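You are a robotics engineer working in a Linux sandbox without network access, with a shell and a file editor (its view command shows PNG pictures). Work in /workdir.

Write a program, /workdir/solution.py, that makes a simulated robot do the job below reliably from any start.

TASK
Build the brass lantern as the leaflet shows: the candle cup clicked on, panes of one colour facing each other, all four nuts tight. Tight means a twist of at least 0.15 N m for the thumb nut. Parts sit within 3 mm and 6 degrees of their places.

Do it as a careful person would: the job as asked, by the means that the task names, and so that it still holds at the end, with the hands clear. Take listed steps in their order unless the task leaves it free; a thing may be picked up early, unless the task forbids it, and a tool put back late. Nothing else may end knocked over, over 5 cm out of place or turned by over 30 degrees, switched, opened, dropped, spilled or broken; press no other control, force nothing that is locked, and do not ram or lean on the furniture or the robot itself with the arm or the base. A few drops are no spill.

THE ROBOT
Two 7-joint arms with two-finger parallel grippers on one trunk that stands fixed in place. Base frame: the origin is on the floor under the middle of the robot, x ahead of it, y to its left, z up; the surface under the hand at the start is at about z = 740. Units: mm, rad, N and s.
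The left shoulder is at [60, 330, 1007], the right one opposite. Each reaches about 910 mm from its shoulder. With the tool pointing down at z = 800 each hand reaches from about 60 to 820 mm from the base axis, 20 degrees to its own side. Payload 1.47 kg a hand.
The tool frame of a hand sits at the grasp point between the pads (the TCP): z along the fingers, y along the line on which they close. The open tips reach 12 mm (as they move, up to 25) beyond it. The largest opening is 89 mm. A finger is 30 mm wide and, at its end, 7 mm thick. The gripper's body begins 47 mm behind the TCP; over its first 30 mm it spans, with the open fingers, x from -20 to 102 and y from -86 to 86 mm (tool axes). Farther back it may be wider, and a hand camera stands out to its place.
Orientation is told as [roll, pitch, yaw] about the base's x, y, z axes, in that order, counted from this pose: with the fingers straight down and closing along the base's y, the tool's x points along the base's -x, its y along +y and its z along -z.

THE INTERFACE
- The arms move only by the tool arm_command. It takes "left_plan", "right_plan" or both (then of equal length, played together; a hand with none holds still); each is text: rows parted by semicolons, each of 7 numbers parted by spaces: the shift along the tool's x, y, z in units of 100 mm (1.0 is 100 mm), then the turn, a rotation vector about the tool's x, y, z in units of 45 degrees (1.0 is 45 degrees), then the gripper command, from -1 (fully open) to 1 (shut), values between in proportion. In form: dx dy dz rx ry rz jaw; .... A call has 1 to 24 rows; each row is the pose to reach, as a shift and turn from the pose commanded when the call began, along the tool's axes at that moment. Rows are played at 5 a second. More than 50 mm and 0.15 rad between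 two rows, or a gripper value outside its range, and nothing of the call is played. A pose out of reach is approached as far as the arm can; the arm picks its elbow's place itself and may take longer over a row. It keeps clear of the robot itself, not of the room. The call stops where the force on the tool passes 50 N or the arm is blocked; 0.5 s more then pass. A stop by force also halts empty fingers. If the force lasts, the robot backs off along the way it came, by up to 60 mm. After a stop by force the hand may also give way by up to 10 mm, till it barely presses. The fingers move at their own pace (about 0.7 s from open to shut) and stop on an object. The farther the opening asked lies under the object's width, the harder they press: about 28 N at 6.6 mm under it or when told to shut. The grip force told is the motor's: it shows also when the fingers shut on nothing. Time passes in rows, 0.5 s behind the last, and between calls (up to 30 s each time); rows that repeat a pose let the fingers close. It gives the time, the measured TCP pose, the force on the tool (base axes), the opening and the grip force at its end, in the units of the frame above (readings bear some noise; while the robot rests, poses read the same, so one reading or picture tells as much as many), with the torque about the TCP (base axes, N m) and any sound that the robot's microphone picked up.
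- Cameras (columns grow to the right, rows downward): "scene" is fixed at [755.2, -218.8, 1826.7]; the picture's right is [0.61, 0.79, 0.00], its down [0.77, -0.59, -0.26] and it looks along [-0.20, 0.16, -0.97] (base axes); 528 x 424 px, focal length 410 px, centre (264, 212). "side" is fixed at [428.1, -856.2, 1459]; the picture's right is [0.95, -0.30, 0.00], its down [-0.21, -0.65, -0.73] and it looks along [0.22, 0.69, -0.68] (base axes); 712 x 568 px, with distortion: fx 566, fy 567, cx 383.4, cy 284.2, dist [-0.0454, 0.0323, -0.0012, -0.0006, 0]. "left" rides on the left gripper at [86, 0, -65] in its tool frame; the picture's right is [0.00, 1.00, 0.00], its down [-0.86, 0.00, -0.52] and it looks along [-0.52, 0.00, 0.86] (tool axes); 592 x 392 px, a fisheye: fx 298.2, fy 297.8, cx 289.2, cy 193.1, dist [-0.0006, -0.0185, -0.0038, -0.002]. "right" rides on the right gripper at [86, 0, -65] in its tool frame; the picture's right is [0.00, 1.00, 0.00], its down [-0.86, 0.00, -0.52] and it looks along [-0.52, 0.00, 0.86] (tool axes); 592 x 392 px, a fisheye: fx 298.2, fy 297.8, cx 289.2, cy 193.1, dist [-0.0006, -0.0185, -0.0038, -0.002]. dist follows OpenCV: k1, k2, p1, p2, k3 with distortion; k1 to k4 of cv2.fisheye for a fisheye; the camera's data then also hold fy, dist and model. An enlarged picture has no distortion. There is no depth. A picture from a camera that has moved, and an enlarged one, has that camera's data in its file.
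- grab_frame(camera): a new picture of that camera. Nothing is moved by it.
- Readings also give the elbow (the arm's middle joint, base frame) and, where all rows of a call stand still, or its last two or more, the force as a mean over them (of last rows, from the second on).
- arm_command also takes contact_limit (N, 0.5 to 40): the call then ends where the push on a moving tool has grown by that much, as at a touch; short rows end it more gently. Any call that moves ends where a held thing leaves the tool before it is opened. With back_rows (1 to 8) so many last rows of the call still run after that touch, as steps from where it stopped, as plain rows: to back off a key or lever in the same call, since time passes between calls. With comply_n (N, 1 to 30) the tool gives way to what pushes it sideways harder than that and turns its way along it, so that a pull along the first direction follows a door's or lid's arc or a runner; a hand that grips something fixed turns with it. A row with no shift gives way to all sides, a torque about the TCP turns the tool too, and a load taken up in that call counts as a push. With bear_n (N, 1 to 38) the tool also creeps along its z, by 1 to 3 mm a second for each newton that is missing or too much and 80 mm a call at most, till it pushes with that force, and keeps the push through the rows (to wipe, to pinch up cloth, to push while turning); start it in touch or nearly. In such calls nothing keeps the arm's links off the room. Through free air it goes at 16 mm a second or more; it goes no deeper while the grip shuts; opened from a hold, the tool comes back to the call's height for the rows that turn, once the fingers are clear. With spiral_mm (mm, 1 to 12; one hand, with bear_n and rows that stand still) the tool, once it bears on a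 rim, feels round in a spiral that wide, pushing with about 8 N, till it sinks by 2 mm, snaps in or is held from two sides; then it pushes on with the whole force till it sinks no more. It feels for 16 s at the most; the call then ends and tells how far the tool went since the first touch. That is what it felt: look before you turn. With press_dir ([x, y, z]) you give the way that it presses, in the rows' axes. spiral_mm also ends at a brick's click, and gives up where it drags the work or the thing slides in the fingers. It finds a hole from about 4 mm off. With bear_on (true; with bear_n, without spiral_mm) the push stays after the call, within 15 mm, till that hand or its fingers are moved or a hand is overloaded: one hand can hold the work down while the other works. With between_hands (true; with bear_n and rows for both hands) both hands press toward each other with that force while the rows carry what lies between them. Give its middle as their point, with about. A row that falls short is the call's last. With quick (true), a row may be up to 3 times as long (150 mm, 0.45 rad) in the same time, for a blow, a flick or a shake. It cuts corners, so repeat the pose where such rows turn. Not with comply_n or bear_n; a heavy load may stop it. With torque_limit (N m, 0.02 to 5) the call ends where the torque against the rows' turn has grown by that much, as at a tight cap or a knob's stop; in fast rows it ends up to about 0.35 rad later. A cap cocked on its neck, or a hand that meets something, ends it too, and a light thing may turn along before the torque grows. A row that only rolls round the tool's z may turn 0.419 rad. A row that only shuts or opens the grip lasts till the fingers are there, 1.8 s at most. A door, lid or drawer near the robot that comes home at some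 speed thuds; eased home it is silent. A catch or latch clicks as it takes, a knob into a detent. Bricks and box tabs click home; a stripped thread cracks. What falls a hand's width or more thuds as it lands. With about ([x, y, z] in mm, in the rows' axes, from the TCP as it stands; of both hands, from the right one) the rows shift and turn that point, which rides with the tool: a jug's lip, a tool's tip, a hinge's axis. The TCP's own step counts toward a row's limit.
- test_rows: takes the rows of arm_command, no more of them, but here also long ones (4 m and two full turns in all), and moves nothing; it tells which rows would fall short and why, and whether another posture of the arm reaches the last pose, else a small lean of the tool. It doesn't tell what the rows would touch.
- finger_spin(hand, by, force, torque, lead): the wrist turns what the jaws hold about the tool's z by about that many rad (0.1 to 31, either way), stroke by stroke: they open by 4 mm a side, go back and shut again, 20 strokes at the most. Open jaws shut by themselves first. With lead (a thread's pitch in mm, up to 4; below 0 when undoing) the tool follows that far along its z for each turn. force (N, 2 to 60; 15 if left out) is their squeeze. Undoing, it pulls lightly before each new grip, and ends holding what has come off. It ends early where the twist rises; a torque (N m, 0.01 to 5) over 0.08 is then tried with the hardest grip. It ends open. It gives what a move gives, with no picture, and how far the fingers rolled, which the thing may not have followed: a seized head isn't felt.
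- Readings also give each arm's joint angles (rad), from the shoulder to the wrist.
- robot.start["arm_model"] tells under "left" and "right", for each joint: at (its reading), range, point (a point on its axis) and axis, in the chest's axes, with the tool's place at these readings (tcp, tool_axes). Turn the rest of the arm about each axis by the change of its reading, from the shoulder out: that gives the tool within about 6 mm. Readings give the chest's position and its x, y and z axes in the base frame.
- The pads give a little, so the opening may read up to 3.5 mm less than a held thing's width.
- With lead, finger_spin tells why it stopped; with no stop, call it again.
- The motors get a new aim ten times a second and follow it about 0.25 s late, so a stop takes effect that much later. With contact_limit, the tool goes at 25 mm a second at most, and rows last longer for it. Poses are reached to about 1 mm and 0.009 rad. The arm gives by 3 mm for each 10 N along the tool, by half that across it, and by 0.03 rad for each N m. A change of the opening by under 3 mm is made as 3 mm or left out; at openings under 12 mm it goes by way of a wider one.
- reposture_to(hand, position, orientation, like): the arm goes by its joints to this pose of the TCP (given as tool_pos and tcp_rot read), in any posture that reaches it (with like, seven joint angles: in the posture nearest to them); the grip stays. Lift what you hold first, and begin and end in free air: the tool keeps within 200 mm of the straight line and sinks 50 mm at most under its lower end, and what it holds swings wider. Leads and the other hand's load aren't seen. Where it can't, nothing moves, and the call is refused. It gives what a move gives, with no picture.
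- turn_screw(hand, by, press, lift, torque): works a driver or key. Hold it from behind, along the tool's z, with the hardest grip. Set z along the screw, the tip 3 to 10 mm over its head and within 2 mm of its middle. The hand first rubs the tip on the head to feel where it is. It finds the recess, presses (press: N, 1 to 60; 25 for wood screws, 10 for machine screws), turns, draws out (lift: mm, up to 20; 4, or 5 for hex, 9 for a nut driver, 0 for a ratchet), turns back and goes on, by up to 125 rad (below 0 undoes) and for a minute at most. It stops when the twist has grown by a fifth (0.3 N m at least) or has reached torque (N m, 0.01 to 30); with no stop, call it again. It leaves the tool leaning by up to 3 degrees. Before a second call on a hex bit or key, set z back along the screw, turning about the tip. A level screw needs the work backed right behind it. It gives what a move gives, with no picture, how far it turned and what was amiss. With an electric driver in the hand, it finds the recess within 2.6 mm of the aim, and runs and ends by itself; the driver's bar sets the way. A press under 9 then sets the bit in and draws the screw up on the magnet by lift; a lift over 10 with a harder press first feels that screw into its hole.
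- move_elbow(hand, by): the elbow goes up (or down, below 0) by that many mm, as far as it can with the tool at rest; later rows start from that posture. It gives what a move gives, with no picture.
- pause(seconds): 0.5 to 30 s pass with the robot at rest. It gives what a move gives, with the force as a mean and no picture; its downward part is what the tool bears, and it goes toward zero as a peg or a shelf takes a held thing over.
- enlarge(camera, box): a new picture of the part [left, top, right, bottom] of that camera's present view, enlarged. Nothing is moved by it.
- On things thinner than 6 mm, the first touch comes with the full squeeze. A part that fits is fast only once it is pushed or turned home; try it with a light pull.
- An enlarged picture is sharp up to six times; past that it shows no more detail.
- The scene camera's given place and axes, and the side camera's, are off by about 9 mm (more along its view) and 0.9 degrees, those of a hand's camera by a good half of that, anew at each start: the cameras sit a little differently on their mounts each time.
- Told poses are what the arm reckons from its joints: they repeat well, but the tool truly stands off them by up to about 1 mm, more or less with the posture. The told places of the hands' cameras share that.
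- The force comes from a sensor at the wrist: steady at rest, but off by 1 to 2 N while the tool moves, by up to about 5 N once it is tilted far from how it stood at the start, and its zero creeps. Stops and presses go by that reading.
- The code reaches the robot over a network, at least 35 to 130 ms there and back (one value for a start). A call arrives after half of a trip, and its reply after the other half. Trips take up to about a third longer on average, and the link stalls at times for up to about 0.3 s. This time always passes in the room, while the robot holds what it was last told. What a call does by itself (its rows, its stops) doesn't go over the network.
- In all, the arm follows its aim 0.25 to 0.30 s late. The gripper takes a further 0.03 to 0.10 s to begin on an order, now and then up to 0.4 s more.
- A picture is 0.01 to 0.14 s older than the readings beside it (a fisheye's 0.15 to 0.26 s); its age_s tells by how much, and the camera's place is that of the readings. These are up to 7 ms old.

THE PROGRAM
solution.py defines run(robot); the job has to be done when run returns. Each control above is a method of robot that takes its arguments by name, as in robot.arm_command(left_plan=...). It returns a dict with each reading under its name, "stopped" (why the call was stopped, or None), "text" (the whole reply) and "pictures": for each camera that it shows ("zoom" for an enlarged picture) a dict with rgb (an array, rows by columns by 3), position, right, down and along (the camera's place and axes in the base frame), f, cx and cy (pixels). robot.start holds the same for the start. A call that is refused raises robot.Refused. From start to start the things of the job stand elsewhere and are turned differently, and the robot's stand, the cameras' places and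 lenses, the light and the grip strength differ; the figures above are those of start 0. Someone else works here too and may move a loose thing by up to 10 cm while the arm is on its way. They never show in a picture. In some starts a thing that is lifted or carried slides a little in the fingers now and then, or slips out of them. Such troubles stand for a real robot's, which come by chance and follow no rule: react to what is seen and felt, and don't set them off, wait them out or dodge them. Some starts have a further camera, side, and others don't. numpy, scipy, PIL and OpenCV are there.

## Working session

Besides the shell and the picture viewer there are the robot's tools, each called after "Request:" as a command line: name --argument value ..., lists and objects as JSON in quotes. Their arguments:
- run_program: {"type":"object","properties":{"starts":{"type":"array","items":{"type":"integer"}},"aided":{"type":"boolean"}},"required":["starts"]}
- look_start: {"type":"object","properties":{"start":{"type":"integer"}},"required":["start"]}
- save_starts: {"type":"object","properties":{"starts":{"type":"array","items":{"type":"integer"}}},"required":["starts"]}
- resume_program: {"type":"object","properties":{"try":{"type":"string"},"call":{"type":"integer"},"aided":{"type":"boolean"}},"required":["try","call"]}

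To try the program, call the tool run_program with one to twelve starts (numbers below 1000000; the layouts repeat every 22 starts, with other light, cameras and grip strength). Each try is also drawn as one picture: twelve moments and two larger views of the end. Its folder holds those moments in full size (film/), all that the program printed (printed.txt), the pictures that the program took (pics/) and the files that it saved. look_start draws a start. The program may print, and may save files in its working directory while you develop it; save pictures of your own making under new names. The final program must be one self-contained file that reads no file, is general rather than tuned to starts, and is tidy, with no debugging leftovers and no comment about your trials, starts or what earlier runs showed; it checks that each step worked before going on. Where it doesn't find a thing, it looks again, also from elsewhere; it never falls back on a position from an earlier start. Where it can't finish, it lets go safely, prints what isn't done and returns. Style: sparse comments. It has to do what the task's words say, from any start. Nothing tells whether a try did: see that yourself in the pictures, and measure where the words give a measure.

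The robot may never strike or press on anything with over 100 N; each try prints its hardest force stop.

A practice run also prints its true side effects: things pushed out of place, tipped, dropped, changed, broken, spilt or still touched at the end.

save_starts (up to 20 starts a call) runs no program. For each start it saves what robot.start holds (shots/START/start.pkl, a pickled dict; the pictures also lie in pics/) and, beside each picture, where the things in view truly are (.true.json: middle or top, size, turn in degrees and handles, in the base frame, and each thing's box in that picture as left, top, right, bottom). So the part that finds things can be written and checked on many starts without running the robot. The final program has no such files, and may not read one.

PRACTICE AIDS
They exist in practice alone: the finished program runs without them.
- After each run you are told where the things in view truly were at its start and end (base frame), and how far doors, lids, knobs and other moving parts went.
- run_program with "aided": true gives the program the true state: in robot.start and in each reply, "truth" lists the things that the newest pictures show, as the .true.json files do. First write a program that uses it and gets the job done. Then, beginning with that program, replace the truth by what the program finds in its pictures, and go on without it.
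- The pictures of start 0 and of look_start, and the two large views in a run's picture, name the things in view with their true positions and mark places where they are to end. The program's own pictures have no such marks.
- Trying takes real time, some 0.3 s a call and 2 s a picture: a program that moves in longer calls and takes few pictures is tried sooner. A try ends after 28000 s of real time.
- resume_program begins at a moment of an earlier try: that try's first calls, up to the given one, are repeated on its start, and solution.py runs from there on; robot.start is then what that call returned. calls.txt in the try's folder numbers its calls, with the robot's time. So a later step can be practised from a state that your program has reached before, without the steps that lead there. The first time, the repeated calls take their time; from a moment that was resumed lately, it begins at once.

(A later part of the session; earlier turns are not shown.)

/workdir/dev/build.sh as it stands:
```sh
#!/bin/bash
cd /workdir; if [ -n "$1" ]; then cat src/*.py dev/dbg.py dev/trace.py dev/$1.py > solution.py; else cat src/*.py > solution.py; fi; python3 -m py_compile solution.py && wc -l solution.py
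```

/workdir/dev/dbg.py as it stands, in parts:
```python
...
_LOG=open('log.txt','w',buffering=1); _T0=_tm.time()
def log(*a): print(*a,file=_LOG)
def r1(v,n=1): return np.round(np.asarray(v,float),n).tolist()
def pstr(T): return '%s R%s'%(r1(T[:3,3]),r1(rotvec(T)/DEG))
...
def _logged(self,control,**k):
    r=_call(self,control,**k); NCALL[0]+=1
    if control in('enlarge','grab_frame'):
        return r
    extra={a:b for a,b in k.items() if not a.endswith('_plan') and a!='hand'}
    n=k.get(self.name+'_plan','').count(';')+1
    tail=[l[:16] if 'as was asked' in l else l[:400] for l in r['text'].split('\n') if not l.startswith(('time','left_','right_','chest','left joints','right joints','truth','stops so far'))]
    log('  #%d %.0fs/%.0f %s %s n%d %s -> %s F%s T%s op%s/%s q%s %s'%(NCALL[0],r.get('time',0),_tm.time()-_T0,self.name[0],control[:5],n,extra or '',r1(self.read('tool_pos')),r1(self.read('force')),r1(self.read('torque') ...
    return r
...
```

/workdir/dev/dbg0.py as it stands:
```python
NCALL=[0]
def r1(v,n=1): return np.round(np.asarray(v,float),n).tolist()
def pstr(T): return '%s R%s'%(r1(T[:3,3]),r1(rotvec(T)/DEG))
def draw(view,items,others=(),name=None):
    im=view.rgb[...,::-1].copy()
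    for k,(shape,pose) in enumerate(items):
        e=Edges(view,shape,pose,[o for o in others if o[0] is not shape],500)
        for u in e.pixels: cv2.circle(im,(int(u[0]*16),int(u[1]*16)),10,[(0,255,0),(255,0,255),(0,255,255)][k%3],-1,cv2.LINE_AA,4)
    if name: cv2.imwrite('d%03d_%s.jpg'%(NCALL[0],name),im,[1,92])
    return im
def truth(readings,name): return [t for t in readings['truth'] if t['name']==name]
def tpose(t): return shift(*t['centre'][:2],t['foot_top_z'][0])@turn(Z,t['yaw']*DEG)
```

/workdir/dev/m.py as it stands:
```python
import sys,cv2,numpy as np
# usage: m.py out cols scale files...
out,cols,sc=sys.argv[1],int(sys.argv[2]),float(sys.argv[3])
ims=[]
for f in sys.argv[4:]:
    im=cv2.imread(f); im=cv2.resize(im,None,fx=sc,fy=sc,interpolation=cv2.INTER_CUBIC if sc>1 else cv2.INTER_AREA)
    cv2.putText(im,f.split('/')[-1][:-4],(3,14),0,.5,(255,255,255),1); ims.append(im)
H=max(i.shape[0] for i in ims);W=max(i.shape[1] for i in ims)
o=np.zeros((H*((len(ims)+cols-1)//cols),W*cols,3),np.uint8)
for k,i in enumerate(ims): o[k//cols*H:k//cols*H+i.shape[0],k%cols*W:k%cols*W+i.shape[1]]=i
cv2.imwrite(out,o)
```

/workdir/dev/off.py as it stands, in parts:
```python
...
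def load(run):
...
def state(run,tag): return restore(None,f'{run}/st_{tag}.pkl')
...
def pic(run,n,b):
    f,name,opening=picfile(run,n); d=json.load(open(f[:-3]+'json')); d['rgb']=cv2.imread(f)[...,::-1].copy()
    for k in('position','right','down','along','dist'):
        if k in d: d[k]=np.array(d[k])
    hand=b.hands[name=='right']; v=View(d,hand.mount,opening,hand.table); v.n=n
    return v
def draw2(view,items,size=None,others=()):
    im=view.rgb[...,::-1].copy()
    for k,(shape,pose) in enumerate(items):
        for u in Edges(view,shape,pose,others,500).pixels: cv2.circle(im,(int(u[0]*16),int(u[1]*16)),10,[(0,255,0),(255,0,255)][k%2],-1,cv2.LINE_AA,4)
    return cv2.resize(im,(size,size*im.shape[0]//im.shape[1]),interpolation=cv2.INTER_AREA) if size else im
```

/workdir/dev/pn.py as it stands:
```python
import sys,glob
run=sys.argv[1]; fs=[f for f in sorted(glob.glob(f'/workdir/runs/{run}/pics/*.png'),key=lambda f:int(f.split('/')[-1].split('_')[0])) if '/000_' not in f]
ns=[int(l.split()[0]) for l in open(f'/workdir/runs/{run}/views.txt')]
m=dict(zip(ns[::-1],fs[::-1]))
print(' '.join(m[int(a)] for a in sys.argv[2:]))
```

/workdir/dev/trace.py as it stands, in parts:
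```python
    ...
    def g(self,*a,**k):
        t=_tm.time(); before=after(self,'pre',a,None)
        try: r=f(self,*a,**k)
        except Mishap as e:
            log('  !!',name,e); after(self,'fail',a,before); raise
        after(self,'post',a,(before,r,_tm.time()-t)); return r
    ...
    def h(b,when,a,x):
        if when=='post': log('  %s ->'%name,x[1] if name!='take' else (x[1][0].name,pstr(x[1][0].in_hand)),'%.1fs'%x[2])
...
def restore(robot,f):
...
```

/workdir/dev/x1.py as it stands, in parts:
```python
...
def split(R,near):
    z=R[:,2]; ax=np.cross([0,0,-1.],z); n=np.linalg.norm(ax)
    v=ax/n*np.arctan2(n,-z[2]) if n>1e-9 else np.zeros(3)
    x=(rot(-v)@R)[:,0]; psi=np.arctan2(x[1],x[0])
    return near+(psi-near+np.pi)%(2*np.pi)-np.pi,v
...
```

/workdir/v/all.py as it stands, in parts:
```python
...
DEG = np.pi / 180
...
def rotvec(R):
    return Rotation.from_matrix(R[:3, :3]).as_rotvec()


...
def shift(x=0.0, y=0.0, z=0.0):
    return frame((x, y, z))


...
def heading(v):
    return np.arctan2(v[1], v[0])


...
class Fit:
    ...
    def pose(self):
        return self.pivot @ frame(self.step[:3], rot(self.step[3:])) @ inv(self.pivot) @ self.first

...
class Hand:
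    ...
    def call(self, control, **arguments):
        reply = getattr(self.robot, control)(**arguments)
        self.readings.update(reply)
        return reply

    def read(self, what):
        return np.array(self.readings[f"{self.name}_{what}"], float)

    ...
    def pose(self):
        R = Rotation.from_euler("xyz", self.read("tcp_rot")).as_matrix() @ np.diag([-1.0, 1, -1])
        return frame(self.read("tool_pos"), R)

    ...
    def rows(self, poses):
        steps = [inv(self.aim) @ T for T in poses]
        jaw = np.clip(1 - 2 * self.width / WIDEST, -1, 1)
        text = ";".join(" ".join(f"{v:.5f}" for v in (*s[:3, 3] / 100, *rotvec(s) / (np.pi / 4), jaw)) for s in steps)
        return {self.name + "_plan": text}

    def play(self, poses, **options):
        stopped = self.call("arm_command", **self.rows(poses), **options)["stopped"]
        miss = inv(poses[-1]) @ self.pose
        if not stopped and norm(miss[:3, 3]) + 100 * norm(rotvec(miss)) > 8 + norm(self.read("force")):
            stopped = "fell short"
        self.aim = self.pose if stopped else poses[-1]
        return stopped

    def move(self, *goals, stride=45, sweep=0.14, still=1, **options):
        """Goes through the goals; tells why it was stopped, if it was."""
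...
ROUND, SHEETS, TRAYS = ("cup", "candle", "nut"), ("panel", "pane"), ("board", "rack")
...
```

```bash
cd /workdir; grep -v "^    P \|^===" runs/014_start4/log.txt | awk '/STEP 14 fit/,/MISHAP 360/' | cut -c1-230
```

```text
STEP 14 fit_on ('roof', 'brass')
  plan left roof [711.9, -584.4, 785.2] None 0.0s
  plan right roof [711.9, -584.4, 785.2] ('cost 0.06', '[0.0, 2.8, 73.8] R[122.0, -122.0, 10.7]', 40, 'pick', [49.06, 0.97, -0.73, 0.04], [0.09, -0.07, -0.99], 'place', [160.7, 0.9, 0.52, 0.1], [0.11, 0.14, -0.98]) 0.0s
  #287 520s/676 l arm_c n17  -> [350.3, 439.6, 1020.7] F[0.2, -0.2, -0.4] T[0.01, 0.02, 0.0] op18.7/0.0 q[-0.2, 1.3, 0.4] 
  #288 524s/679 r arm_c n14  -> [707.8, -579.7, 878.1] F[-0.1, 0.0, 0.7] T[-0.01, 0.01, 0.0] op40.0/0.1 q[0.8, 1.2, 0.4] 
  sight roof [712.2, -581.7, 747.1] R[4.9, -1.0, 28.4] scores [0.83] truth d[-0.6, 1.1, -0.0] yaw 119.0 tilt 5 z[740.0, 828.0]
  #290 525s/681 r arm_c n2  -> [709.8, -582.6, 861.8] F[-0.1, 0.1, 0.8] T[-0.02, -0.01, 0.0] op40.0/0.0 q[0.8, 1.2, 0.4] 
  #291 528s/684 r arm_c n8 {'contact_limit': 4} -> [712.9, -585.3, 822.3] F[0.1, -0.2, 0.6] T[0.03, 0.02, 0.0] op40.0/0.0 q[0.8, 1.2, 0.4] 
  feel -> 0.0 2.7s
  #292 529s/685 r arm_c n1  -> [712.8, -585.6, 822.6] F[-0.1, -1.0, 1.0] T[-0.01, 0.07, -0.01] op23.9/27.3 q[0.8, 1.2, 0.4] 
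  take -> ('right', '[-10.1, -0.0, 73.1] R[-122.0, 122.0, -10.7]') 14.8s
  #293 530s/687 r arm_c n3  -> [712.4, -584.6, 857.5] F[0.1, -0.3, -2.3] T[0.02, 0.02, 0.0] op23.9/28.3 q[0.8, 1.2, 0.4] 
  #294 534s/692 r arm_c n14  -> [644.6, -355.0, 998.4] F[-0.1, 0.0, -1.7] T[-0.01, -0.03, -0.01] op23.9/27.6 q[0.5, 1.2, -0.1] 
  #295 538s/696 r arm_c n14  -> [563.9, -62.9, 979.4] F[0.0, -0.3, -2.2] T[0.02, 0.01, 0.0] op23.9/28.3 q[0.3, 1.0, -0.7] 
  #297 540s/701 l arm_c n10  -> [456.2, 220.5, 1038.8] F[0.5, 0.4, -0.3] T[-0.08, 0.03, -0.06] op18.7/0.0 q[0.2, 0.7, 0.3] 
  load score 0.76 step [-0.23, 0.12, 0.57] [0.43, -0.17, 0.55] doubt [0.09, 0.06, 0.08] [0.05, 0.08, 0.04]
  lantern [565.3, -60.4, 741.0] R[-0.0, 0.2, 53.3] score 0.60 step [-0.4, 1.8, 1.1] [0.06, 0.19, 0.08] truth d[0.2, 0.1, -0.1] yaw -127.0 tilt 0 z[740.0, 892.0]
  #299 542s/704 r arm_c n2  -> [562.9, -61.6, 974.5] F[-0.1, -0.3, -1.8] T[0.02, -0.01, 0.0] op23.9/28.1 q[0.3, 1.0, -0.7] 
  #300 544s/709 r arm_c n6 {'contact_limit': 12} -> [564.0, -61.7, 967.1] F[0.4, -0.6, -1.5] T[0.01, 0.02, -0.02] op23.9/28.3 q[0.3, 1.0, -0.7] ['stopped in row 6']
  feel -> 13.761465701041072 4.4s
  lower -> 17.76146570104107 4.4s
MISHAP 300 try 1 the roof didn't go in
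  #301 545s/712 r arm_c n3  -> [563.4, -61.4, 981.7] F[0.0, -0.2, -2.1] T[-0.01, 0.0, -0.01] op23.9/28.3 q[0.3, 1.0, -0.7] 
  plan right roof [565.0, -59.5, 944.3] ('cost 0.09', '[0.2, 2.7, 74.4] R[122.3, -121.2, 10.3]', 40, 'pick', [147.25, 1.0, 0.52, 0.09], [0.11, 0.13, -0.99], 'place', [160.25, 0.91, 0.52, 0.09], [0.11, 0.13, -0.98]) 0.0s
  take -> ('right', '[-10.5, -0.4, 73.7] R[-122.3, 121.2, -10.3]') 0.0s
  #302 546s/715 r arm_c n5  -> [564.1, -61.8, 981.2] F[-0.3, 0.1, -2.0] T[-0.04, -0.03, -0.01] op23.9/28.1 q[0.3, 1.0, -0.7] 
  load score 0.76 step [-0.05, 0.04, -0.02] [-0.06, 0.17, -0.02] doubt [0.1, 0.06, 0.08] [0.05, 0.08, 0.04]
  lantern [565.5, -60.4, 740.9] R[-0.1, 0.2, 53.3] score 0.60 step [0.0, -0.1, -0.2] [-0.01, 0.19, 0.0] truth d[-1.5, 0.8, 1.0] yaw -127.0 tilt 0 z[740.0, 892.0]
  #305 548s/719 r arm_c n2  -> [563.0, -61.8, 974.3] F[-0.3, -0.5, -2.1] T[0.06, -0.03, 0.0] op23.9/27.3 q[0.3, 1.0, -0.7] 
  #306 550s/723 r arm_c n6 {'contact_limit': 12} -> [564.4, -61.9, 953.8] F[-0.2, -0.3, -1.6] T[-0.05, 0.0, 0.01] op23.9/27.9 q[0.3, 1.0, -0.7] 
  feel -> 0.0 3.7s
  #307 551s/726 r arm_c n4 {'contact_limit': 5} -> [564.6, -62.1, 949.4] F[-0.1, -0.3, -1.5] T[0.06, 0.01, 0.0] op23.9/27.6 q[0.3, 0.9, -0.7] ['stopped in row 4']
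  feel -> 5.174324606356088 3.7s
  lower -> 0.17432460635608837 7.4s
  #308 552s/728 r arm_c n1  -> [564.8, -62.0, 949.6] F[0.0, -0.4, 0.7] T[0.02, 0.02, 0.0] op40.3/0.0 q[0.3, 0.9, -0.7] 
  #309 554s/730 r arm_c n4  -> [564.3, -61.7, 989.0] F[-0.1, -0.1, 0.5] T[0.01, -0.01, -0.01] op40.3/0.1 q[0.3, 1.0, -0.6] 
  lantern [567.6, -59.4, 741.0] R[-0.1, -0.0, 53.3] score 0.62 step [1.7, -1.0, 0.1] [-0.07, -0.01, 0.07] truth d[-1.4, 0.8, 0.9] yaw -127.0 tilt 0 z[740.0, 892.0]
  confirm roof [0.74] best 0.74 [-0.2, -0.4, -0.6] R[-0.2, -0.1, -0.0] n [405] truth d[-0.9, 0.1, 0.3] yaw -127.0 tilt 0 z[874.0, 948.0]
STEP 15 fit_on ('nut', 'brass')
  plan left nut [605.1, -386.7, 762.6] None 0.1s
  plan right nut [605.1, -386.7, 762.6] None 0.0s
  !! take the nut can't be taken to its place
  plan left nut [605.1, -386.7, 762.6] None 0.0s
  plan right nut [605.1, -386.7, 762.6] ('cost 1.75', '[0.0, 16.8, 32.1] R[97.5, -97.5, 45.5]', 41, 'pick', [156.84, 1.01, 0.86, 0.84], [0.01, -0.64, -0.77], 'place', [128.33, 1.18, 2.35, 0.94], [0.2, 0.74, -0.64]) 0.1s
  #311 559s/735 r arm_c n21  -> [605.6, -336.3, 823.3] F[-0.7, 0.2, 0.6] T[0.02, -0.07, 0.07] op40.3/0.0 q[-0.3, 0.9, -1.2] 
  sight nut [607.6, -403.9, 762.1] R[0.3, 127.4, 126.9] scores [0.63, 0.63, 0.63, 0.63] 
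  #313 561s/738 r arm_c n2  -> [608.9, -346.5, 811.4] F[-0.2, -0.2, 0.4] T[0.05, -0.03, 0.02] op40.3/0.1 q[-0.3, 0.9, -1.2] 
  #314 564s/741 r arm_c n8 {'contact_limit': 4} -> [608.6, -372.5, 780.7] F[-0.1, -0.2, 0.2] T[0.03, -0.02, 0.02] op40.3/0.0 q[-0.3, 0.8, -1.2] 
  feel -> 0.0 2.6s
  #315 564s/742 r arm_c n1  -> [608.6, -372.6, 780.4] F[-0.1, -0.2, 0.4] T[0.05, -0.01, 0.01] op24.8/27.6 q[-0.3, 0.8, -1.2] 
  take -> ('right', '[-13.8, -0.0, 33.6] R[-97.5, 97.5, -45.5]') 11.1s
  #316 566s/744 r arm_c n3  -> [608.9, -372.3, 815.5] F[-0.4, 0.1, -0.3] T[-0.01, -0.04, 0.03] op24.8/27.4 q[-0.3, 0.9, -1.2] 
  #317 571s/752 r arm_c n21  -> [616.9, -430.5, 811.0] F[0.3, -0.2, -0.1] T[-0.05, 0.05, 0.03] op24.8/28.4 q[1.0, 1.3, -2.4] 
  load score 0.62 step [1.38, 0.06, 0.92] [-0.03, 0.46, 0.03] doubt [0.32, 0.06, 0.26] [0.29, 1.41, 0.39]
  #319 572s/754 r arm_c n2  -> [616.5, -431.6, 802.9] F[-0.2, -0.3, 0.2] T[-0.06, 0.01, -0.02] op24.8/28.0 q[1.0, 1.3, -2.4] 
  #320 574s/758 r arm_c n9 {'contact_limit': 4} -> [616.4, -432.4, 780.3] F[-0.5, -0.1, 2.7] T[-0.06, 0.05, 0.01] op24.8/27.6 q[1.0, 1.3, -2.4] 
  feel -> 0.0 3.3s
  #321 575s/759 r arm_c n1  -> [616.5, -432.1, 779.2] F[0.1, -0.1, 0.8] T[-0.09, 0.04, 0.01] op40.9/0.1 q[1.0, 1.3, -2.4] 
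  #322 577s/760 r arm_c n5  -> [616.7, -431.4, 828.2] F[0.0, 0.0, 0.6] T[-0.08, 0.01, -0.01] op40.9/0.0 q[1.0, 1.3, -2.3] 
  plan left nut [621.2, -414.7, 765.0] None 0.0s
  plan right nut [621.2, -414.7, 765.0] ('cost 0.01', '[0.0, 0.0, 34.0] R[0.0, 180.0, 0.0]', 41, 'pick', [158.36, 0.74, -0.11, 0.01], [0.0, -0.01, -1.0], 'place', [101.74, 1.12, 0.33, 0.0], [-0.0, -0.0, -1.0]) 0.2s
  #323 580s/764 r arm_c n13  -> [619.1, -422.1, 834.1] F[-0.1, -0.4, 0.1] T[0.02, -0.01, -0.01] op40.9/0.0 q[0.7, 1.0, -1.2] 
  #324 583s/766 r arm_c n12  -> [621.7, -413.9, 839.8] F[0.1, -0.3, 0.6] T[0.04, 0.02, 0.0] op40.9/0.1 q[0.4, 0.9, -0.2] 
  sight nut [621.1, -413.7, 749.8] R[-0.4, -0.1, 165.3] scores [0.73, 0.74, 0.37, 0.4] 
  #326 585s/769 r arm_c n2  -> [622.1, -414.1, 826.1] F[-0.2, -0.1, 0.4] T[0.01, -0.03, -0.01] op40.9/0.0 q[0.5, 0.9, -0.2] 
  #327 587s/771 r arm_c n8 {'contact_limit': 4} -> [621.5, -414.1, 786.2] F[0.1, -0.2, 0.5] T[0.03, 0.01, 0.0] op40.9/0.1 q[0.5, 0.8, -0.2] 
  feel -> 0.0 2.4s
  #328 589s/773 r arm_c n1  -> [622.5, -414.5, 786.4] F[0.2, 0.0, 1.1] T[0.02, -0.05, -0.01] op24.8/28.2 q[0.5, 0.8, -0.2] 
  take -> ('right', '[-0.0, 0.0, 34.0] R[0.0, 180.0, 0.0]') 12.9s
  #329 590s/774 r arm_c n3  -> [622.1, -413.7, 820.7] F[0.0, -0.2, 0.0] T[0.02, -0.01, 0.0] op24.8/27.3 q[0.5, 0.9, -0.2] 
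  #330 595s/783 r arm_c n23  -> [555.4, 10.6, 939.7] F[-0.2, -0.2, 0.4] T[0.02, -0.03, 0.0] op24.8/28.2 q[0.2, 1.2, -0.5] 
  lantern [565.9, -61.0, 740.4] R[-0.3, 0.2, 53.2] score 0.58 step [-0.1, -0.4, -0.5] [-0.15, 0.25, -0.06] truth d[-1.4, 0.8, 0.9] yaw -127.0 tilt 0 z[740.0, 892.0]
  lantern [567.6, -59.7, 740.7] R[-0.2, 0.0, 53.3] score 0.62 step [1.8, -0.6, 0.3] [-0.14, 0.11, 0.14] truth d[-1.0, 0.4, 0.3] yaw -127.0 tilt 0 z[740.0, 892.0]
  load score 0.50 step [-1.39, 0.12, 2.73] [0.22, -0.22, 0.0] doubt [0.15, 0.06, 0.16] [0.25, 0.34, 0.0]
  #333 597s/787 r arm_c n2  -> [556.3, 11.8, 935.2] F[-0.3, -0.1, 0.0] T[0.01, -0.05, 0.0] op24.8/28.3 q[0.2, 1.2, -0.4] 
  #334 598s/792 r arm_c n6 {'contact_limit': 12} -> [556.9, 10.8, 921.4] F[-3.6, -2.9, 7.3] T[-0.09, 0.07, -0.01] op24.5/28.1 q[0.2, 1.2, -0.5] 
  feel -> 0.0 5.0s
  #335 600s/796 r arm_c n4 {'contact_limit': 5} -> [556.9, 10.9, 921.3] F[-0.2, -0.4, 1.0] T[-0.01, 0.0, -0.01] op24.5/27.8 q[0.2, 1.2, -0.4] ['stopped in row 3']
  feel -> 12.577900340870622 4.6s
  lower -> 7.577900340870622 9.6s
  #336 601s/799 r arm_c n1  -> [556.8, 11.1, 921.3] F[0.1, 0.1, 0.6] T[-0.03, 0.01, 0.0] op40.9/0.0 q[0.2, 1.2, -0.4] 
  #337 602s/801 r arm_c n5  -> [556.4, 10.8, 986.4] F[0.1, 0.1, 0.5] T[-0.02, 0.02, -0.01] op40.9/0.1 q[0.2, 1.3, -0.4] 
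  lantern [566.0, -60.6, 740.1] R[-0.1, -0.1, 53.3] score 0.56 step [-0.1, 0.2, -0.2] [-0.16, 0.01, 0.12] truth d[-1.0, 0.4, 0.3] yaw -127.0 tilt 0 z[740.0, 892.0]
  lantern [567.7, -59.6, 740.5] R[-0.1, -0.0, 53.3] score 0.64 step [1.8, -0.6, 0.1] [-0.12, 0.05, 0.15] truth d[-1.0, 0.4, 0.3] yaw -127.0 tilt 0 z[740.0, 892.0]
  confirm nut [0.47] best 0.47 [0.2, 0.5, 7.0] R[-0.1, 0.1, 0.0] n [164, 157] 
STEP 16 fit_on ('nut', 'brass')
  plan left nut [593.2, -535.6, 761.9] None 0.0s
  plan right nut [593.2, -535.6, 761.9] None 0.0s
  !! take the nut can't be taken to its place
  plan left nut [593.2, -535.6, 761.9] None 0.0s
  plan right nut [593.2, -535.6, 761.9] ('cost 2.09', '[0.0, 17.8, 24.5] R[83.7, -83.7, 58.6]', 41, 'pick', [55.4, 1.37, -0.06, 0.03], [-0.31, 0.15, -0.94], 'place', [46.6, 1.68, 2.41, 0.97], [0.24, 0.91, -0.34]) 0.1s
  #340 608s/809 r arm_c n23  -> [615.3, -546.6, 829.0] F[-0.4, -0.5, 0.3] T[0.05, -0.06, -0.04] op40.9/0.0 q[0.5, 1.6, -0.2] 
  sight nut [578.3, -530.9, 762.8] R[79.7, 50.1, 49.9] scores [0.64, 0.64, 0.64, 0.64] 
  #342 610s/811 r arm_c n2  -> [610.7, -546.6, 816.5] F[-0.4, -0.5, 0.2] T[0.05, -0.06, -0.03] op40.9/0.1 q[0.6, 1.6, -0.2] 
  #343 613s/813 r arm_c n8 {'contact_limit': 4} -> [598.8, -540.6, 777.8] F[-0.3, -0.2, 0.0] T[0.02, -0.03, -0.02] op40.9/0.1 q[0.6, 1.5, -0.2] 
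  feel -> 0.0 2.3s
  #344 614s/815 r arm_c n1  -> [599.0, -540.4, 778.6] F[-0.2, -0.2, 0.3] T[0.01, -0.04, -0.02] op24.8/27.7 q[0.6, 1.5, -0.2] 
  take -> ('right', '[-16.9, 0.0, 25.2] R[-83.7, 83.7, -58.6]') 11.0s
  #345 615s/817 r arm_c n3  -> [598.3, -540.6, 813.6] F[-0.3, -0.2, -0.1] T[-0.01, -0.06, -0.01] op24.8/27.6 q[0.5, 1.5, -0.2] 
  #346 619s/822 r arm_c n16  -> [593.5, -546.3, 825.4] F[0.0, -0.2, 0.2] T[-0.06, 0.02, -0.01] op24.8/27.5 q[0.8, 1.6, -1.5] 
  #347 622s/828 r arm_c n15  -> [589.7, -550.1, 799.7] F[0.2, -0.2, 0.1] T[-0.07, 0.03, 0.03] op24.8/27.9 q[1.0, 1.7, -2.4] 
  load score 0.63 step [0.7, 0.05, -1.7] [0.0, -0.21, 0.03] doubt [0.24, 0.05, 0.2] [0.0, 0.46, 0.34]
  #349 624s/831 r arm_c n2  -> [589.9, -548.8, 790.0] F[-0.2, 0.2, -0.1] T[-0.08, 0.0, -0.04] op24.8/27.8 q[1.0, 1.7, -2.4] 
  #350 625s/833 r arm_c n9 {'contact_limit': 4} -> [589.9, -549.9, 781.9] F[0.2, -0.2, 0.1] T[-0.09, 0.04, 0.02] op24.8/28.3 q[1.0, 1.7, -2.4] ['stopped in row 6']
  feel -> 13.680032622678253 2.0s
MISHAP 350 try 1 the nut met something on its way down
  #351 627s/835 r arm_c n5  -> [589.7, -549.3, 822.7] F[0.0, 0.0, -0.2] T[-0.07, 0.02, -0.01] op24.8/27.3 q[1.0, 1.8, -2.4] 
  plan right nut [594.0, -533.4, 816.0] None 0.0s
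  !! take the nut can't be taken to its place
  plan right nut [594.0, -533.4, 816.0] None 0.0s
  plan right nut [594.0, -533.4, 816.0] None 0.0s
  !! take the nut can't be gripped
MISHAP 351 try 2 the nut can't be gripped
  #352 632s/842 r arm_c n23  -> [581.8, -558.8, 868.0] F[0.0, -0.2, 0.0] T[-0.03, 0.01, -0.01] op24.8/27.6 q[0.8, 1.4, -0.5] 
  #353 638s/849 r arm_c n23  -> [573.6, -567.0, 910.2] F[-0.1, -0.4, -0.2] T[0.06, -0.01, 0.0] op24.8/27.5 q[0.5, 1.2, 1.4] 
  #355 641s/856 r arm_c n15  -> [598.7, -540.5, 914.0] F[0.0, 0.1, 0.3] T[-0.01, 0.02, -0.01] op24.8/27.8 q[0.3, 0.8, 0.5] 
  #357 645s/862 r arm_c n16  -> [602.7, -530.7, 914.9] F[-0.2, 0.1, -0.2] T[-0.03, -0.01, -0.02] op24.8/27.6 q[0.5, 0.8, -1.0] 
  #359 649s/867 r arm_c n15  -> [600.8, -494.6, 910.3] F[-0.1, 0.1, 0.1] T[-0.05, -0.01, -0.01] op24.8/28.1 q[0.3, 1.1, -1.9] 
  register post 0.9s
    missing []
  plan right nut [601.1, -493.7, 892.5] None 0.0s
  !! take the nut can't be taken to its place
  plan right nut [601.1, -493.7, 892.5] None 0.0s
  plan right nut [601.1, -493.7, 892.5] None 0.0s
  !! take the nut can't be gripped
MISHAP 360 try 3 the nut can't be gripped
```

```bash
cd /workdir; python3 dev/pn.py 014_start4 348 354 356; python3 dev/m.py v/a.png 3 0.75 runs/014_start4/d348_load0.jpg runs/014_start5/d037_cup.jpg runs/014_start5/d047_cup.jpg $(python3 dev/pn.py 014_start4 354 356) $(python3 dev/pn.py 014_start5 41); python3 - <<'E'
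import pickle
s=pickle.load(open('/workdir/shots/0/start.pkl','rb'))
import pprint; pprint.pprint(s['arm_model'],width=200,compact=True)
E
grep -o "^.*#1[78][0-9] .*" /dev/null; tail -20 runs/014_start11/calls.txt | cut -c1-200 | head -5
```

```text
/workdir/runs/014_start4/pics/393_zoom.png /workdir/runs/014_start4/pics/399_right.png /workdir/runs/014_start4/pics/401_right.png
{'left': {'at': [0.35535, -0.01326, 0.11938, 1.83452, 0.00122, 1.32017, -2.66616],
          'axis': [[0.0, 0.0, -1.0], [0.348, 0.9375, 0.0], [0.0124, -0.0046, -0.9999], [0.4571, 0.8894, 0.0016], [-0.8618, 0.4425, 0.2481], [0.4569, 0.8895, 0.0004], [-0.0002, -0.0003, 1.0]],
          'point': [[60.0, 330.0, 0.0], [60.0, 330.0, 0.0], [56.4, 331.3, 293.0], [103.1, 307.3, 293.7], [415.3, 146.9, 283.8], [415.3, 146.9, 283.8], [482.9, 112.2, 186.8]],
          'range': [[-3.05433, 3.05433], [-2.02458, 2.05949], [-3.05433, 3.05433], [-0.05236, 3.15905], [-3.05433, 3.05433], [-1.65806, 3.10669], [-3.05433, 3.05433]],
          'slides': [False, False, False, False, False, False, False],
          'tcp': [482.9, 112.2, 37.0],
          'tool_axes': [[-1.0, -0.001, -0.0002], [-0.001, 1.0, 0.0003], [0.0002, 0.0003, -1.0]]},
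 'right': {'at': [-1.47986, 0.5997, 1.8202, 1.89962, -0.58486, 1.43571, -2.66215],
           'axis': [[0.0, 0.0, 1.0], [0.9959, 0.0908, 0.0], [0.0512, -0.562, 0.8256], [-0.3185, 0.7743, 0.5469], [0.8793, 0.4568, -0.1347], [-0.4611, 0.8874, -0.0002], [0.0, -0.0002, -1.0]],
           'point': [[60.0, -330.0, 0.0], [60.0, -330.0, 0.0], [75.0, -494.7, 241.9], [124.7, -479.4, 249.2], [453.3, -356.9, 267.1], [453.3, -356.9, 267.1], [520.7, -321.8, 170.1]],
           'range': [[-3.05433, 3.05433], [-2.02458, 2.05949], [-3.05433, 3.05433], [-0.05236, 3.15905], [-3.05433, 3.05433], [-1.65806, 3.10669], [-3.05433, 3.05433]],
           'slides': [False, False, False, False, False, False, False],
           'tcp': [520.8, -321.9, 20.3],
           'tool_axes': [[-1.0, 0.0003, 0.0], [0.0003, 1.0, -0.0002], [0.0, -0.0002, -1.0]]}}
180 347.1 s arm_command
181 350.4 s arm_command
182 352.5 s arm_command
183 353.4 s arm_command
184 354.4 s arm_command
```

View /workdir/v/a.png

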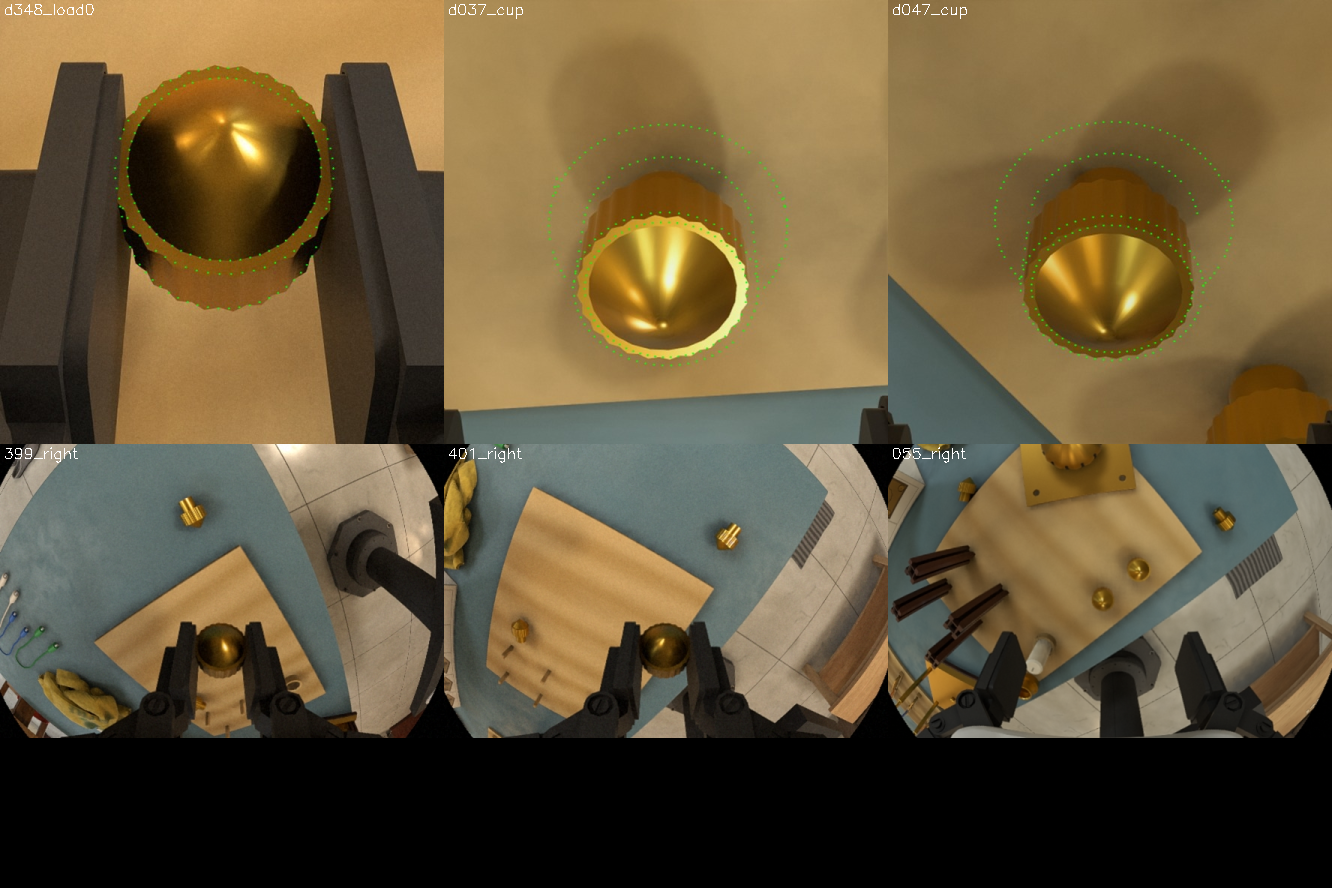

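```bash
cd /workdir; cat > dev/t16.py <<'E'
exec(open('/workdir/dev/off.py').read())
for s in (2,4,5,7,8,9,10,11):
    b=state(f'014_start{s}','fit0')
    print(s,[(p.kind,r1(p.middle),r1(heading(p.pose[:3,0])/DEG),round(p.score,2)) for p in b.parts if p.kind in TRAYS], [pstr(h.mount) for h in b.hands])
for k in range(9):
    b=state('014_start11','fit%d'%k); print(k,r1(b.hands[0].read('joint angles'),2),r1(b.hands[1].read('joint angles'),2))
b=state('014_start11','m182'); print(r1(b.hands[0].read('joint angles'),2))
b=state('014_start4','m350'); v=pic('014_start4',356,b)
cv2.imwrite('/workdir/v/a.png',draw2(v,[(p.shape,p.pose) for p in b.parts if p.kind in('board','nut')],1184))
E
python3 dev/t16.py
```

```text
2 [('board', [644.3, -259.4, 762.5], 0.0, np.float64(0.84)), ('rack', [641.9, 302.2, 751.5], -3.9, np.float64(0.6))] ['[-0.4, 0.6, -0.4] R[0.0, 0.5, -0.1]', '[-2.9, 3.2, -12.0] R[0.1, -0.2, -0.6]']
4 [('board', [661.0, -401.5, 762.5], 3.3, np.float64(0.81)), ('rack', [644.9, 168.1, 751.5], -1.3, np.float64(0.68))] ['[-5.7, 6.6, -0.3] R[-0.2, -0.3, 0.3]', '[-1.8, -0.2, 7.8] R[0.0, -0.1, -0.0]']
5 [('board', [643.4, -305.1, 762.5], 4.3, np.float64(0.8)), ('rack', [653.4, 256.3, 751.5], 1.1, np.float64(0.67))] ['[4.9, -5.1, 5.4] R[0.1, -0.1, 0.1]', '[3.6, 0.1, -7.9] R[0.2, -0.3, 0.2]']
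7 [('board', [636.2, -307.1, 762.5], 3.4, np.float64(1.1)), ('rack', [648.5, 265.5, 751.5], -4.9, np.float64(0.63))] ['[-1.1, 6.5, -10.1] R[0.2, -0.2, -0.0]', '[-9.4, -1.7, 5.8] R[0.3, -0.6, -0.0]']
8 [('board', [644.5, -309.0, 762.5], 0.1, np.float64(0.99)), ('rack', [659.4, 259.1, 751.5], -5.5, np.float64(0.68))] ['[0.9, -1.2, -3.3] R[0.8, 0.0, -0.0]', '[1.9, 2.4, 10.5] R[0.3, -0.3, 0.3]']
9 [('board', [644.7, -309.7, 762.5], -0.0, np.float64(0.87)), ('rack', [644.2, 237.9, 751.5], 3.4, np.float64(0.68))] ['[-1.1, 5.0, 3.2] R[-0.4, -0.1, -0.0]', '[3.4, -2.8, -11.9] R[0.1, 0.0, -0.3]']
10 [('board', [644.2, -309.0, 762.5], -0.0, np.float64(1.03)), ('rack', [635.6, 263.9, 751.5], 4.5, np.float64(0.68))] ['[-7.6, -0.1, 3.2] R[0.0, 0.4, 0.4]', '[0.4, 5.8, -0.0] R[-0.3, -0.5, -0.1]']
11 [('board', [650.6, -305.9, 762.5], 2.2, np.float64(0.92)), ('rack', [651.6, 247.6, 751.5], -2.4, np.float64(0.7))] ['[8.0, 1.4, -0.6] R[0.2, -0.3, -0.3]', '[0.5, -1.3, -1.2] R[-0.3, -0.3, 0.4]']
0 [0.71, -0.9, -0.75, 2.38, -0.56, 1.51, 0.72] [-0.04, 0.17, 0.76, 1.98, -0.2, 0.87, 0.34]
1 [1.01, -0.95, -0.87, 2.54, -0.51, 0.81, 0.73] [0.07, 0.57, 0.66, 1.49, -0.36, 1.21, 0.28]
2 [1.01, -0.95, -0.87, 2.54, -0.51, 0.81, 0.73] [0.02, 0.49, 0.67, 1.62, -0.34, 1.08, 0.28]
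3 [1.01, -0.95, -0.87, 2.54, -0.51, 0.81, 0.73] [0.22, 0.7, 0.62, 1.3, -0.43, 1.2, 0.36]
4 [1.01, -0.95, -0.87, 2.54, -0.51, 0.81, 0.73] [0.08, 0.65, 0.58, 1.35, -0.38, 1.16, 0.19]
5 [1.01, -0.95, -0.87, 2.54, -0.51, 0.81, 0.73] [0.09, 0.39, 0.66, 1.74, -0.27, 1.1, 0.34]
6 [1.01, -0.95, -0.87, 2.54, -0.5, 0.81, 0.73] [-0.06, 0.27, 0.59, 1.88, -0.19, 0.96, 0.1]
7 [1.0, -0.94, -0.86, 2.54, -0.49, 0.81, 0.72] [0.18, 0.48, 0.57, 1.61, -0.3, 1.06, 0.33]
8 [2.98, -0.79, -1.96, 1.51, -0.73, 1.34, 0.02] [-0.14, -0.83, 0.13, 2.69, 0.58, 0.86, 0.12]
[3.05, -1.18, -1.56, 1.08, -1.23, 1.76, 1.17]
```

View /workdir/v/a.png

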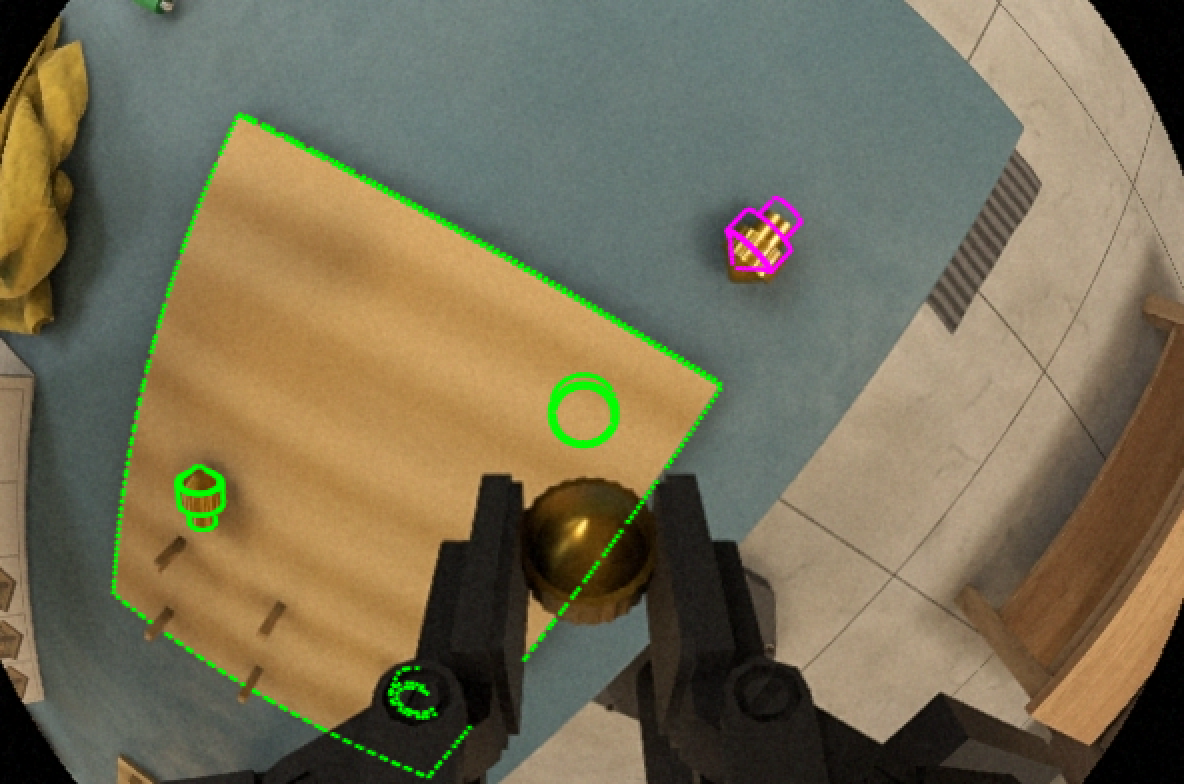

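View /workdir/runs/014_start4/film.png

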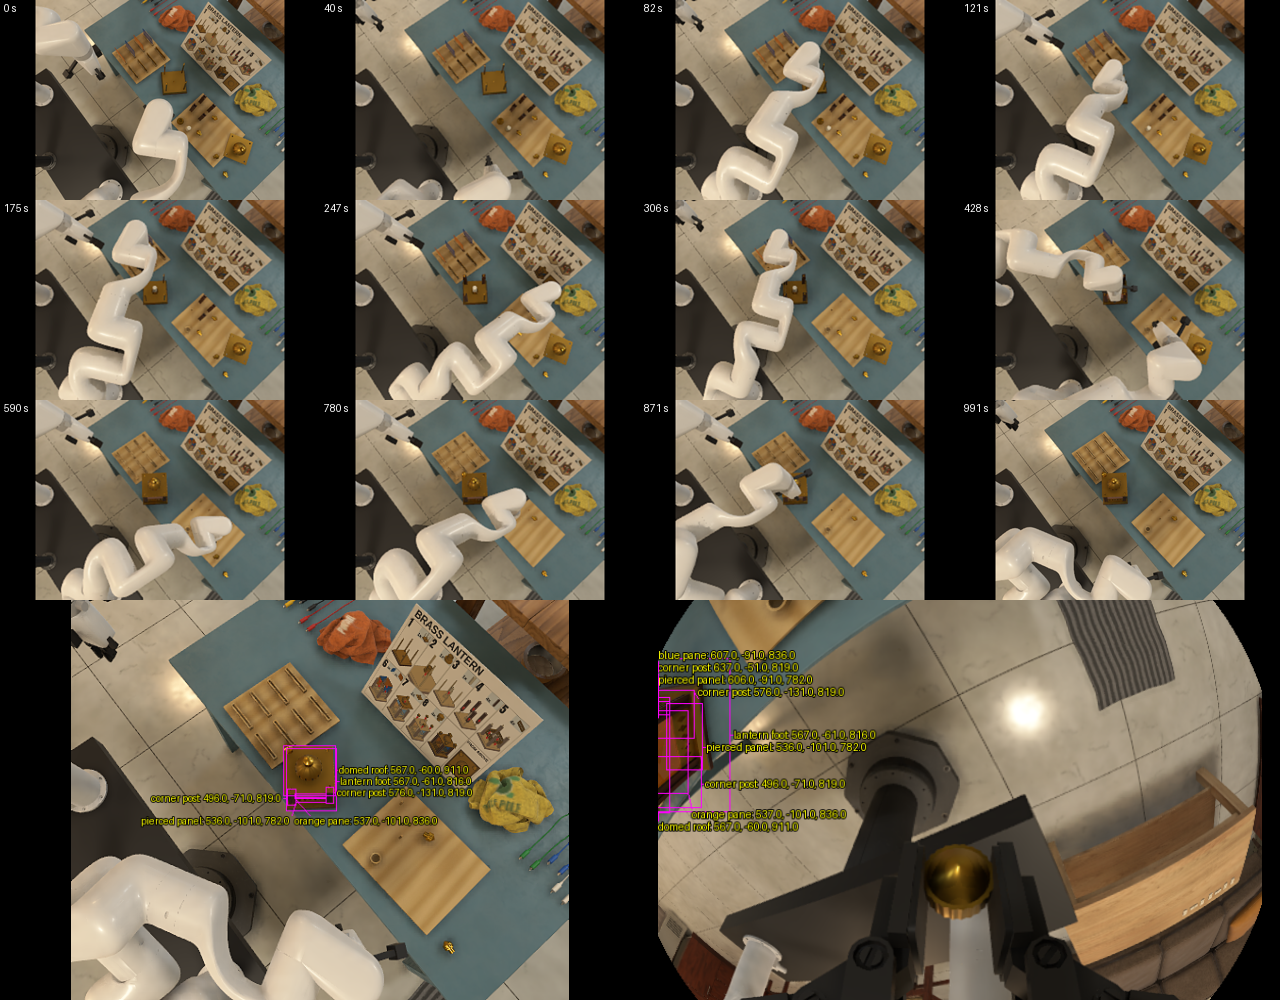

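```bash
cd /workdir; ls runs/014_start4/pics | awk -F_ '{print $2}' | sort | uniq -c; ls runs/014_start4/pics | sed -n 1,30p | tr '\n' ' '; grep -B1 -A22 "reg2[0-9] \|saved reg[0-9]* call 2[0-9] " runs/014_start4/log.txt | grep "nut\|roof"; grep "P nut" runs/014_start4/log.txt | sed -n 5,8p
```

```text
      6 left.json
      6 left.png
     76 right.json
     76 right.png
      1 scene.json
      1 scene.png
      1 side.json
      1 side.png
     90 zoom.json
     90 zoom.png
000_left.json 000_left.png 000_right.json 000_right.png 000_scene.json 000_scene.png 000_side.json 000_side.png 008_left.json 008_left.png 010_left.json 010_left.png 013_left.json 013_left.png 016_left.json 016_left.png 018_left.json 018_left.png 022_right.json 022_right.png 025_right.json 025_right.png 027_right.json 027_right.png 030_right.json 030_right.png 032_right.json 032_right.png 035_right.json 035_right.png     P roof brass [711.9, -584.4, 785.2] 0.83 tilt 5 truth d[-1.1, 1.6, 1.2] yaw 118.0 tilt 5 z[740.0, 828.0]
    P nut brass [570.6, -629.1, 752.1] 0.78 tilt 90 
    P nut brass [725.6, -382.0, 762.0] 0.73 tilt 90 
    P nut brass [605.1, -386.7, 762.6] 0.62 tilt 90 
    P nut brass [569.3, -623.3, 752.5] 0.78 tilt 90 
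    P nut brass [724.3, -382.4, 761.7] 0.73 tilt 90 
    P nut brass [601.1, -493.7, 892.5] 0.60 tilt 65 
    P nut brass [569.3, -623.3, 752.5] 0.78 tilt 90 
```

```bash
cd /workdir; python3 - <<'E'
import re
s=open('dev/dbg.py').read()
s=s.replace("r1(self.read('joint angles')[4:]),tail or ''))","r1(self.read('joint angles')),tail or ''))")
s+='''_play=Hand.play
def _pl(self,poses,**k):
    r=_play(self,poses,**k); m=self.pose; g=poses[-1]
    _LOG.seek(_LOG.tell()-1); log(' e%s%s'%(r1(m[:3,3]-g[:3,3]),r1(rotvec(m@inv(g))/DEG,2))); return r
Hand.play=_pl
'''
open('dev/dbg.py','w').write(s)
E
cat > dev/e7.py <<'E'
def run(robot):
    try:
        b=restore(robot,'014_start7/st_m79.pkl'); h=b.hands[1]; part=h.load
        log(robot.start['text'])
        h.move(shift(z=25)@h.aim,still=2); A=h.aim
        log('--- holds')
        for k in range(3): h.play([h.aim]*3)
        log('--- down/up')
        for dz in (40,30,20,13,10,7,4,2,0,-5,-10,0,10,0,-10): h.move(shift(z=dz)@A,still=1)
        log('--- side')
        for d in ((.5,0),(1,0),(1.5,0),(2,0),(1.5,0),(1,0),(0,0),(-1,0),(0,0),(0,.5),(0,1),(0,1.5),(0,2),(0,1),(0,0),(0,-1),(0,0)): h.move(shift(*d,-10)@A,still=1)
        log('--- long still')
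        for dz in (40,0,-10,20,13): h.move(shift(z=dz)@A,still=8)
        C=shift(-1.5,-1.5,-15)@A
        for name,opt in (('spiral',dict(bear_n=10,spiral_mm=4)),('comply',dict(bear_n=6,comply_n=1))):
            for d in ((0,0),(2,1),(-2,2),(0,-3)):
                log('---',name,d)
                h.move(shift(*d,0)@C,still=2)
                down=h.aim[:3,:3].T@-Z
                try:
                    r=h.call('arm_command',**h.rows([h.aim]*(2 if name=='spiral' else 12)),press_dir=down.tolist(),**opt); h.aim=h.pose
                    log(r['text'].split('\n')[-3:], pstr(inv(C)@h.pose))
                except robot.Refused as e: log('refused',e)
                h.move(shift(z=C[2,3]-h.aim[2,3]+3)@h.aim,stride=8,still=2)
    except Exception as e:
        log(_tb.format_exc()); print(_tb.format_exc()[-500:])
E
dev/build.sh e7
```

```text
1870 solution.py
```

Request:
resume_program --try "014_start7" --call 79 --aided true

```text
start 7: the program ran to its end; ended at 320 s after 65 calls; force stops 0; side effects: lamp candle is still touched; picture: runs/015_start7/film.png
truly, at the start (base frame, mm): lantern foot middle [732.0, -29.0, 816.0], turned -10.0 degrees; short candle middle [590.0, -169.0, 779.0], turned 54.0 degrees; corner post middle [706.0, -237.0, 804.0], turned -87.0 degrees; pierced panel middle [543.0, 214.0, 767.0], turned -95.0 degrees; orange pane middle [551.0, 334.0, 785.0], turned -95.0 degrees; corner post middle [702.0, -172.0, 804.0], turned -87.0 degrees; pierced panel middle [609.0, 209.0, 767.0], turned -95.0 degrees; blue pane middle [620.0, 328.0, 785.0], turned -95.0 degrees; corner post middle [633.0, -176.0, 804.0], turned -87.0 degrees; pierced panel middle [674.0, 203.0, 767.0], turned -95.0 degrees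; orange pane middle [682.0, 323.0, 785.0], turned -95.0 degrees; corner post middle [636.0, -242.0, 804.0], turned -87.0 degrees; pierced panel middle [740.0, 198.0, 767.0], turned -95.0 degrees; blue pane middle [748.0, 318.0, 785.0], turned -95.0 degrees; domed roof middle [680.0, -381.0, 786.0], turned -87.0 degrees; candle cup middle [527.0, -200.0, 762.0], turned -84.0 degrees
truly, at the end (base frame, mm): lantern foot middle [564.0, -18.0, 816.0], turned -47.0 degrees; short candle middle [564.0, -11.0, 828.0], turned 65.0 degrees; corner post middle [706.0, -237.0, 804.0], turned -87.0 degrees; pierced panel middle [543.0, 214.0, 767.0], turned -95.0 degrees; orange pane middle [551.0, 334.0, 785.0], turned -95.0 degrees; corner post middle [702.0, -172.0, 804.0], turned -87.0 degrees; pierced panel middle [609.0, 209.0, 767.0], turned -95.0 degrees; blue pane middle [620.0, 328.0, 785.0], turned -95.0 degrees; corner post middle [633.0, -176.0, 804.0], turned -87.0 degrees; pierced panel middle [674.0, 203.0, 767.0], turned -95.0 degrees; orange pane middle [682.0, 323.0, 785.0], turned -95.0 degrees; corner post middle [636.0, -242.0, 804.0], turned -87.0 degrees; pierced panel middle [740.0, 198.0, 767.0], turned -95.0 degrees; blue pane middle [748.0, 318.0, 785.0], turned -95.0 degrees; domed roof middle [680.0, -381.0, 786.0], turned -87.0 degrees; candle cup middle [564.0, -18.0, 778.0], turned -84.0 degrees
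```

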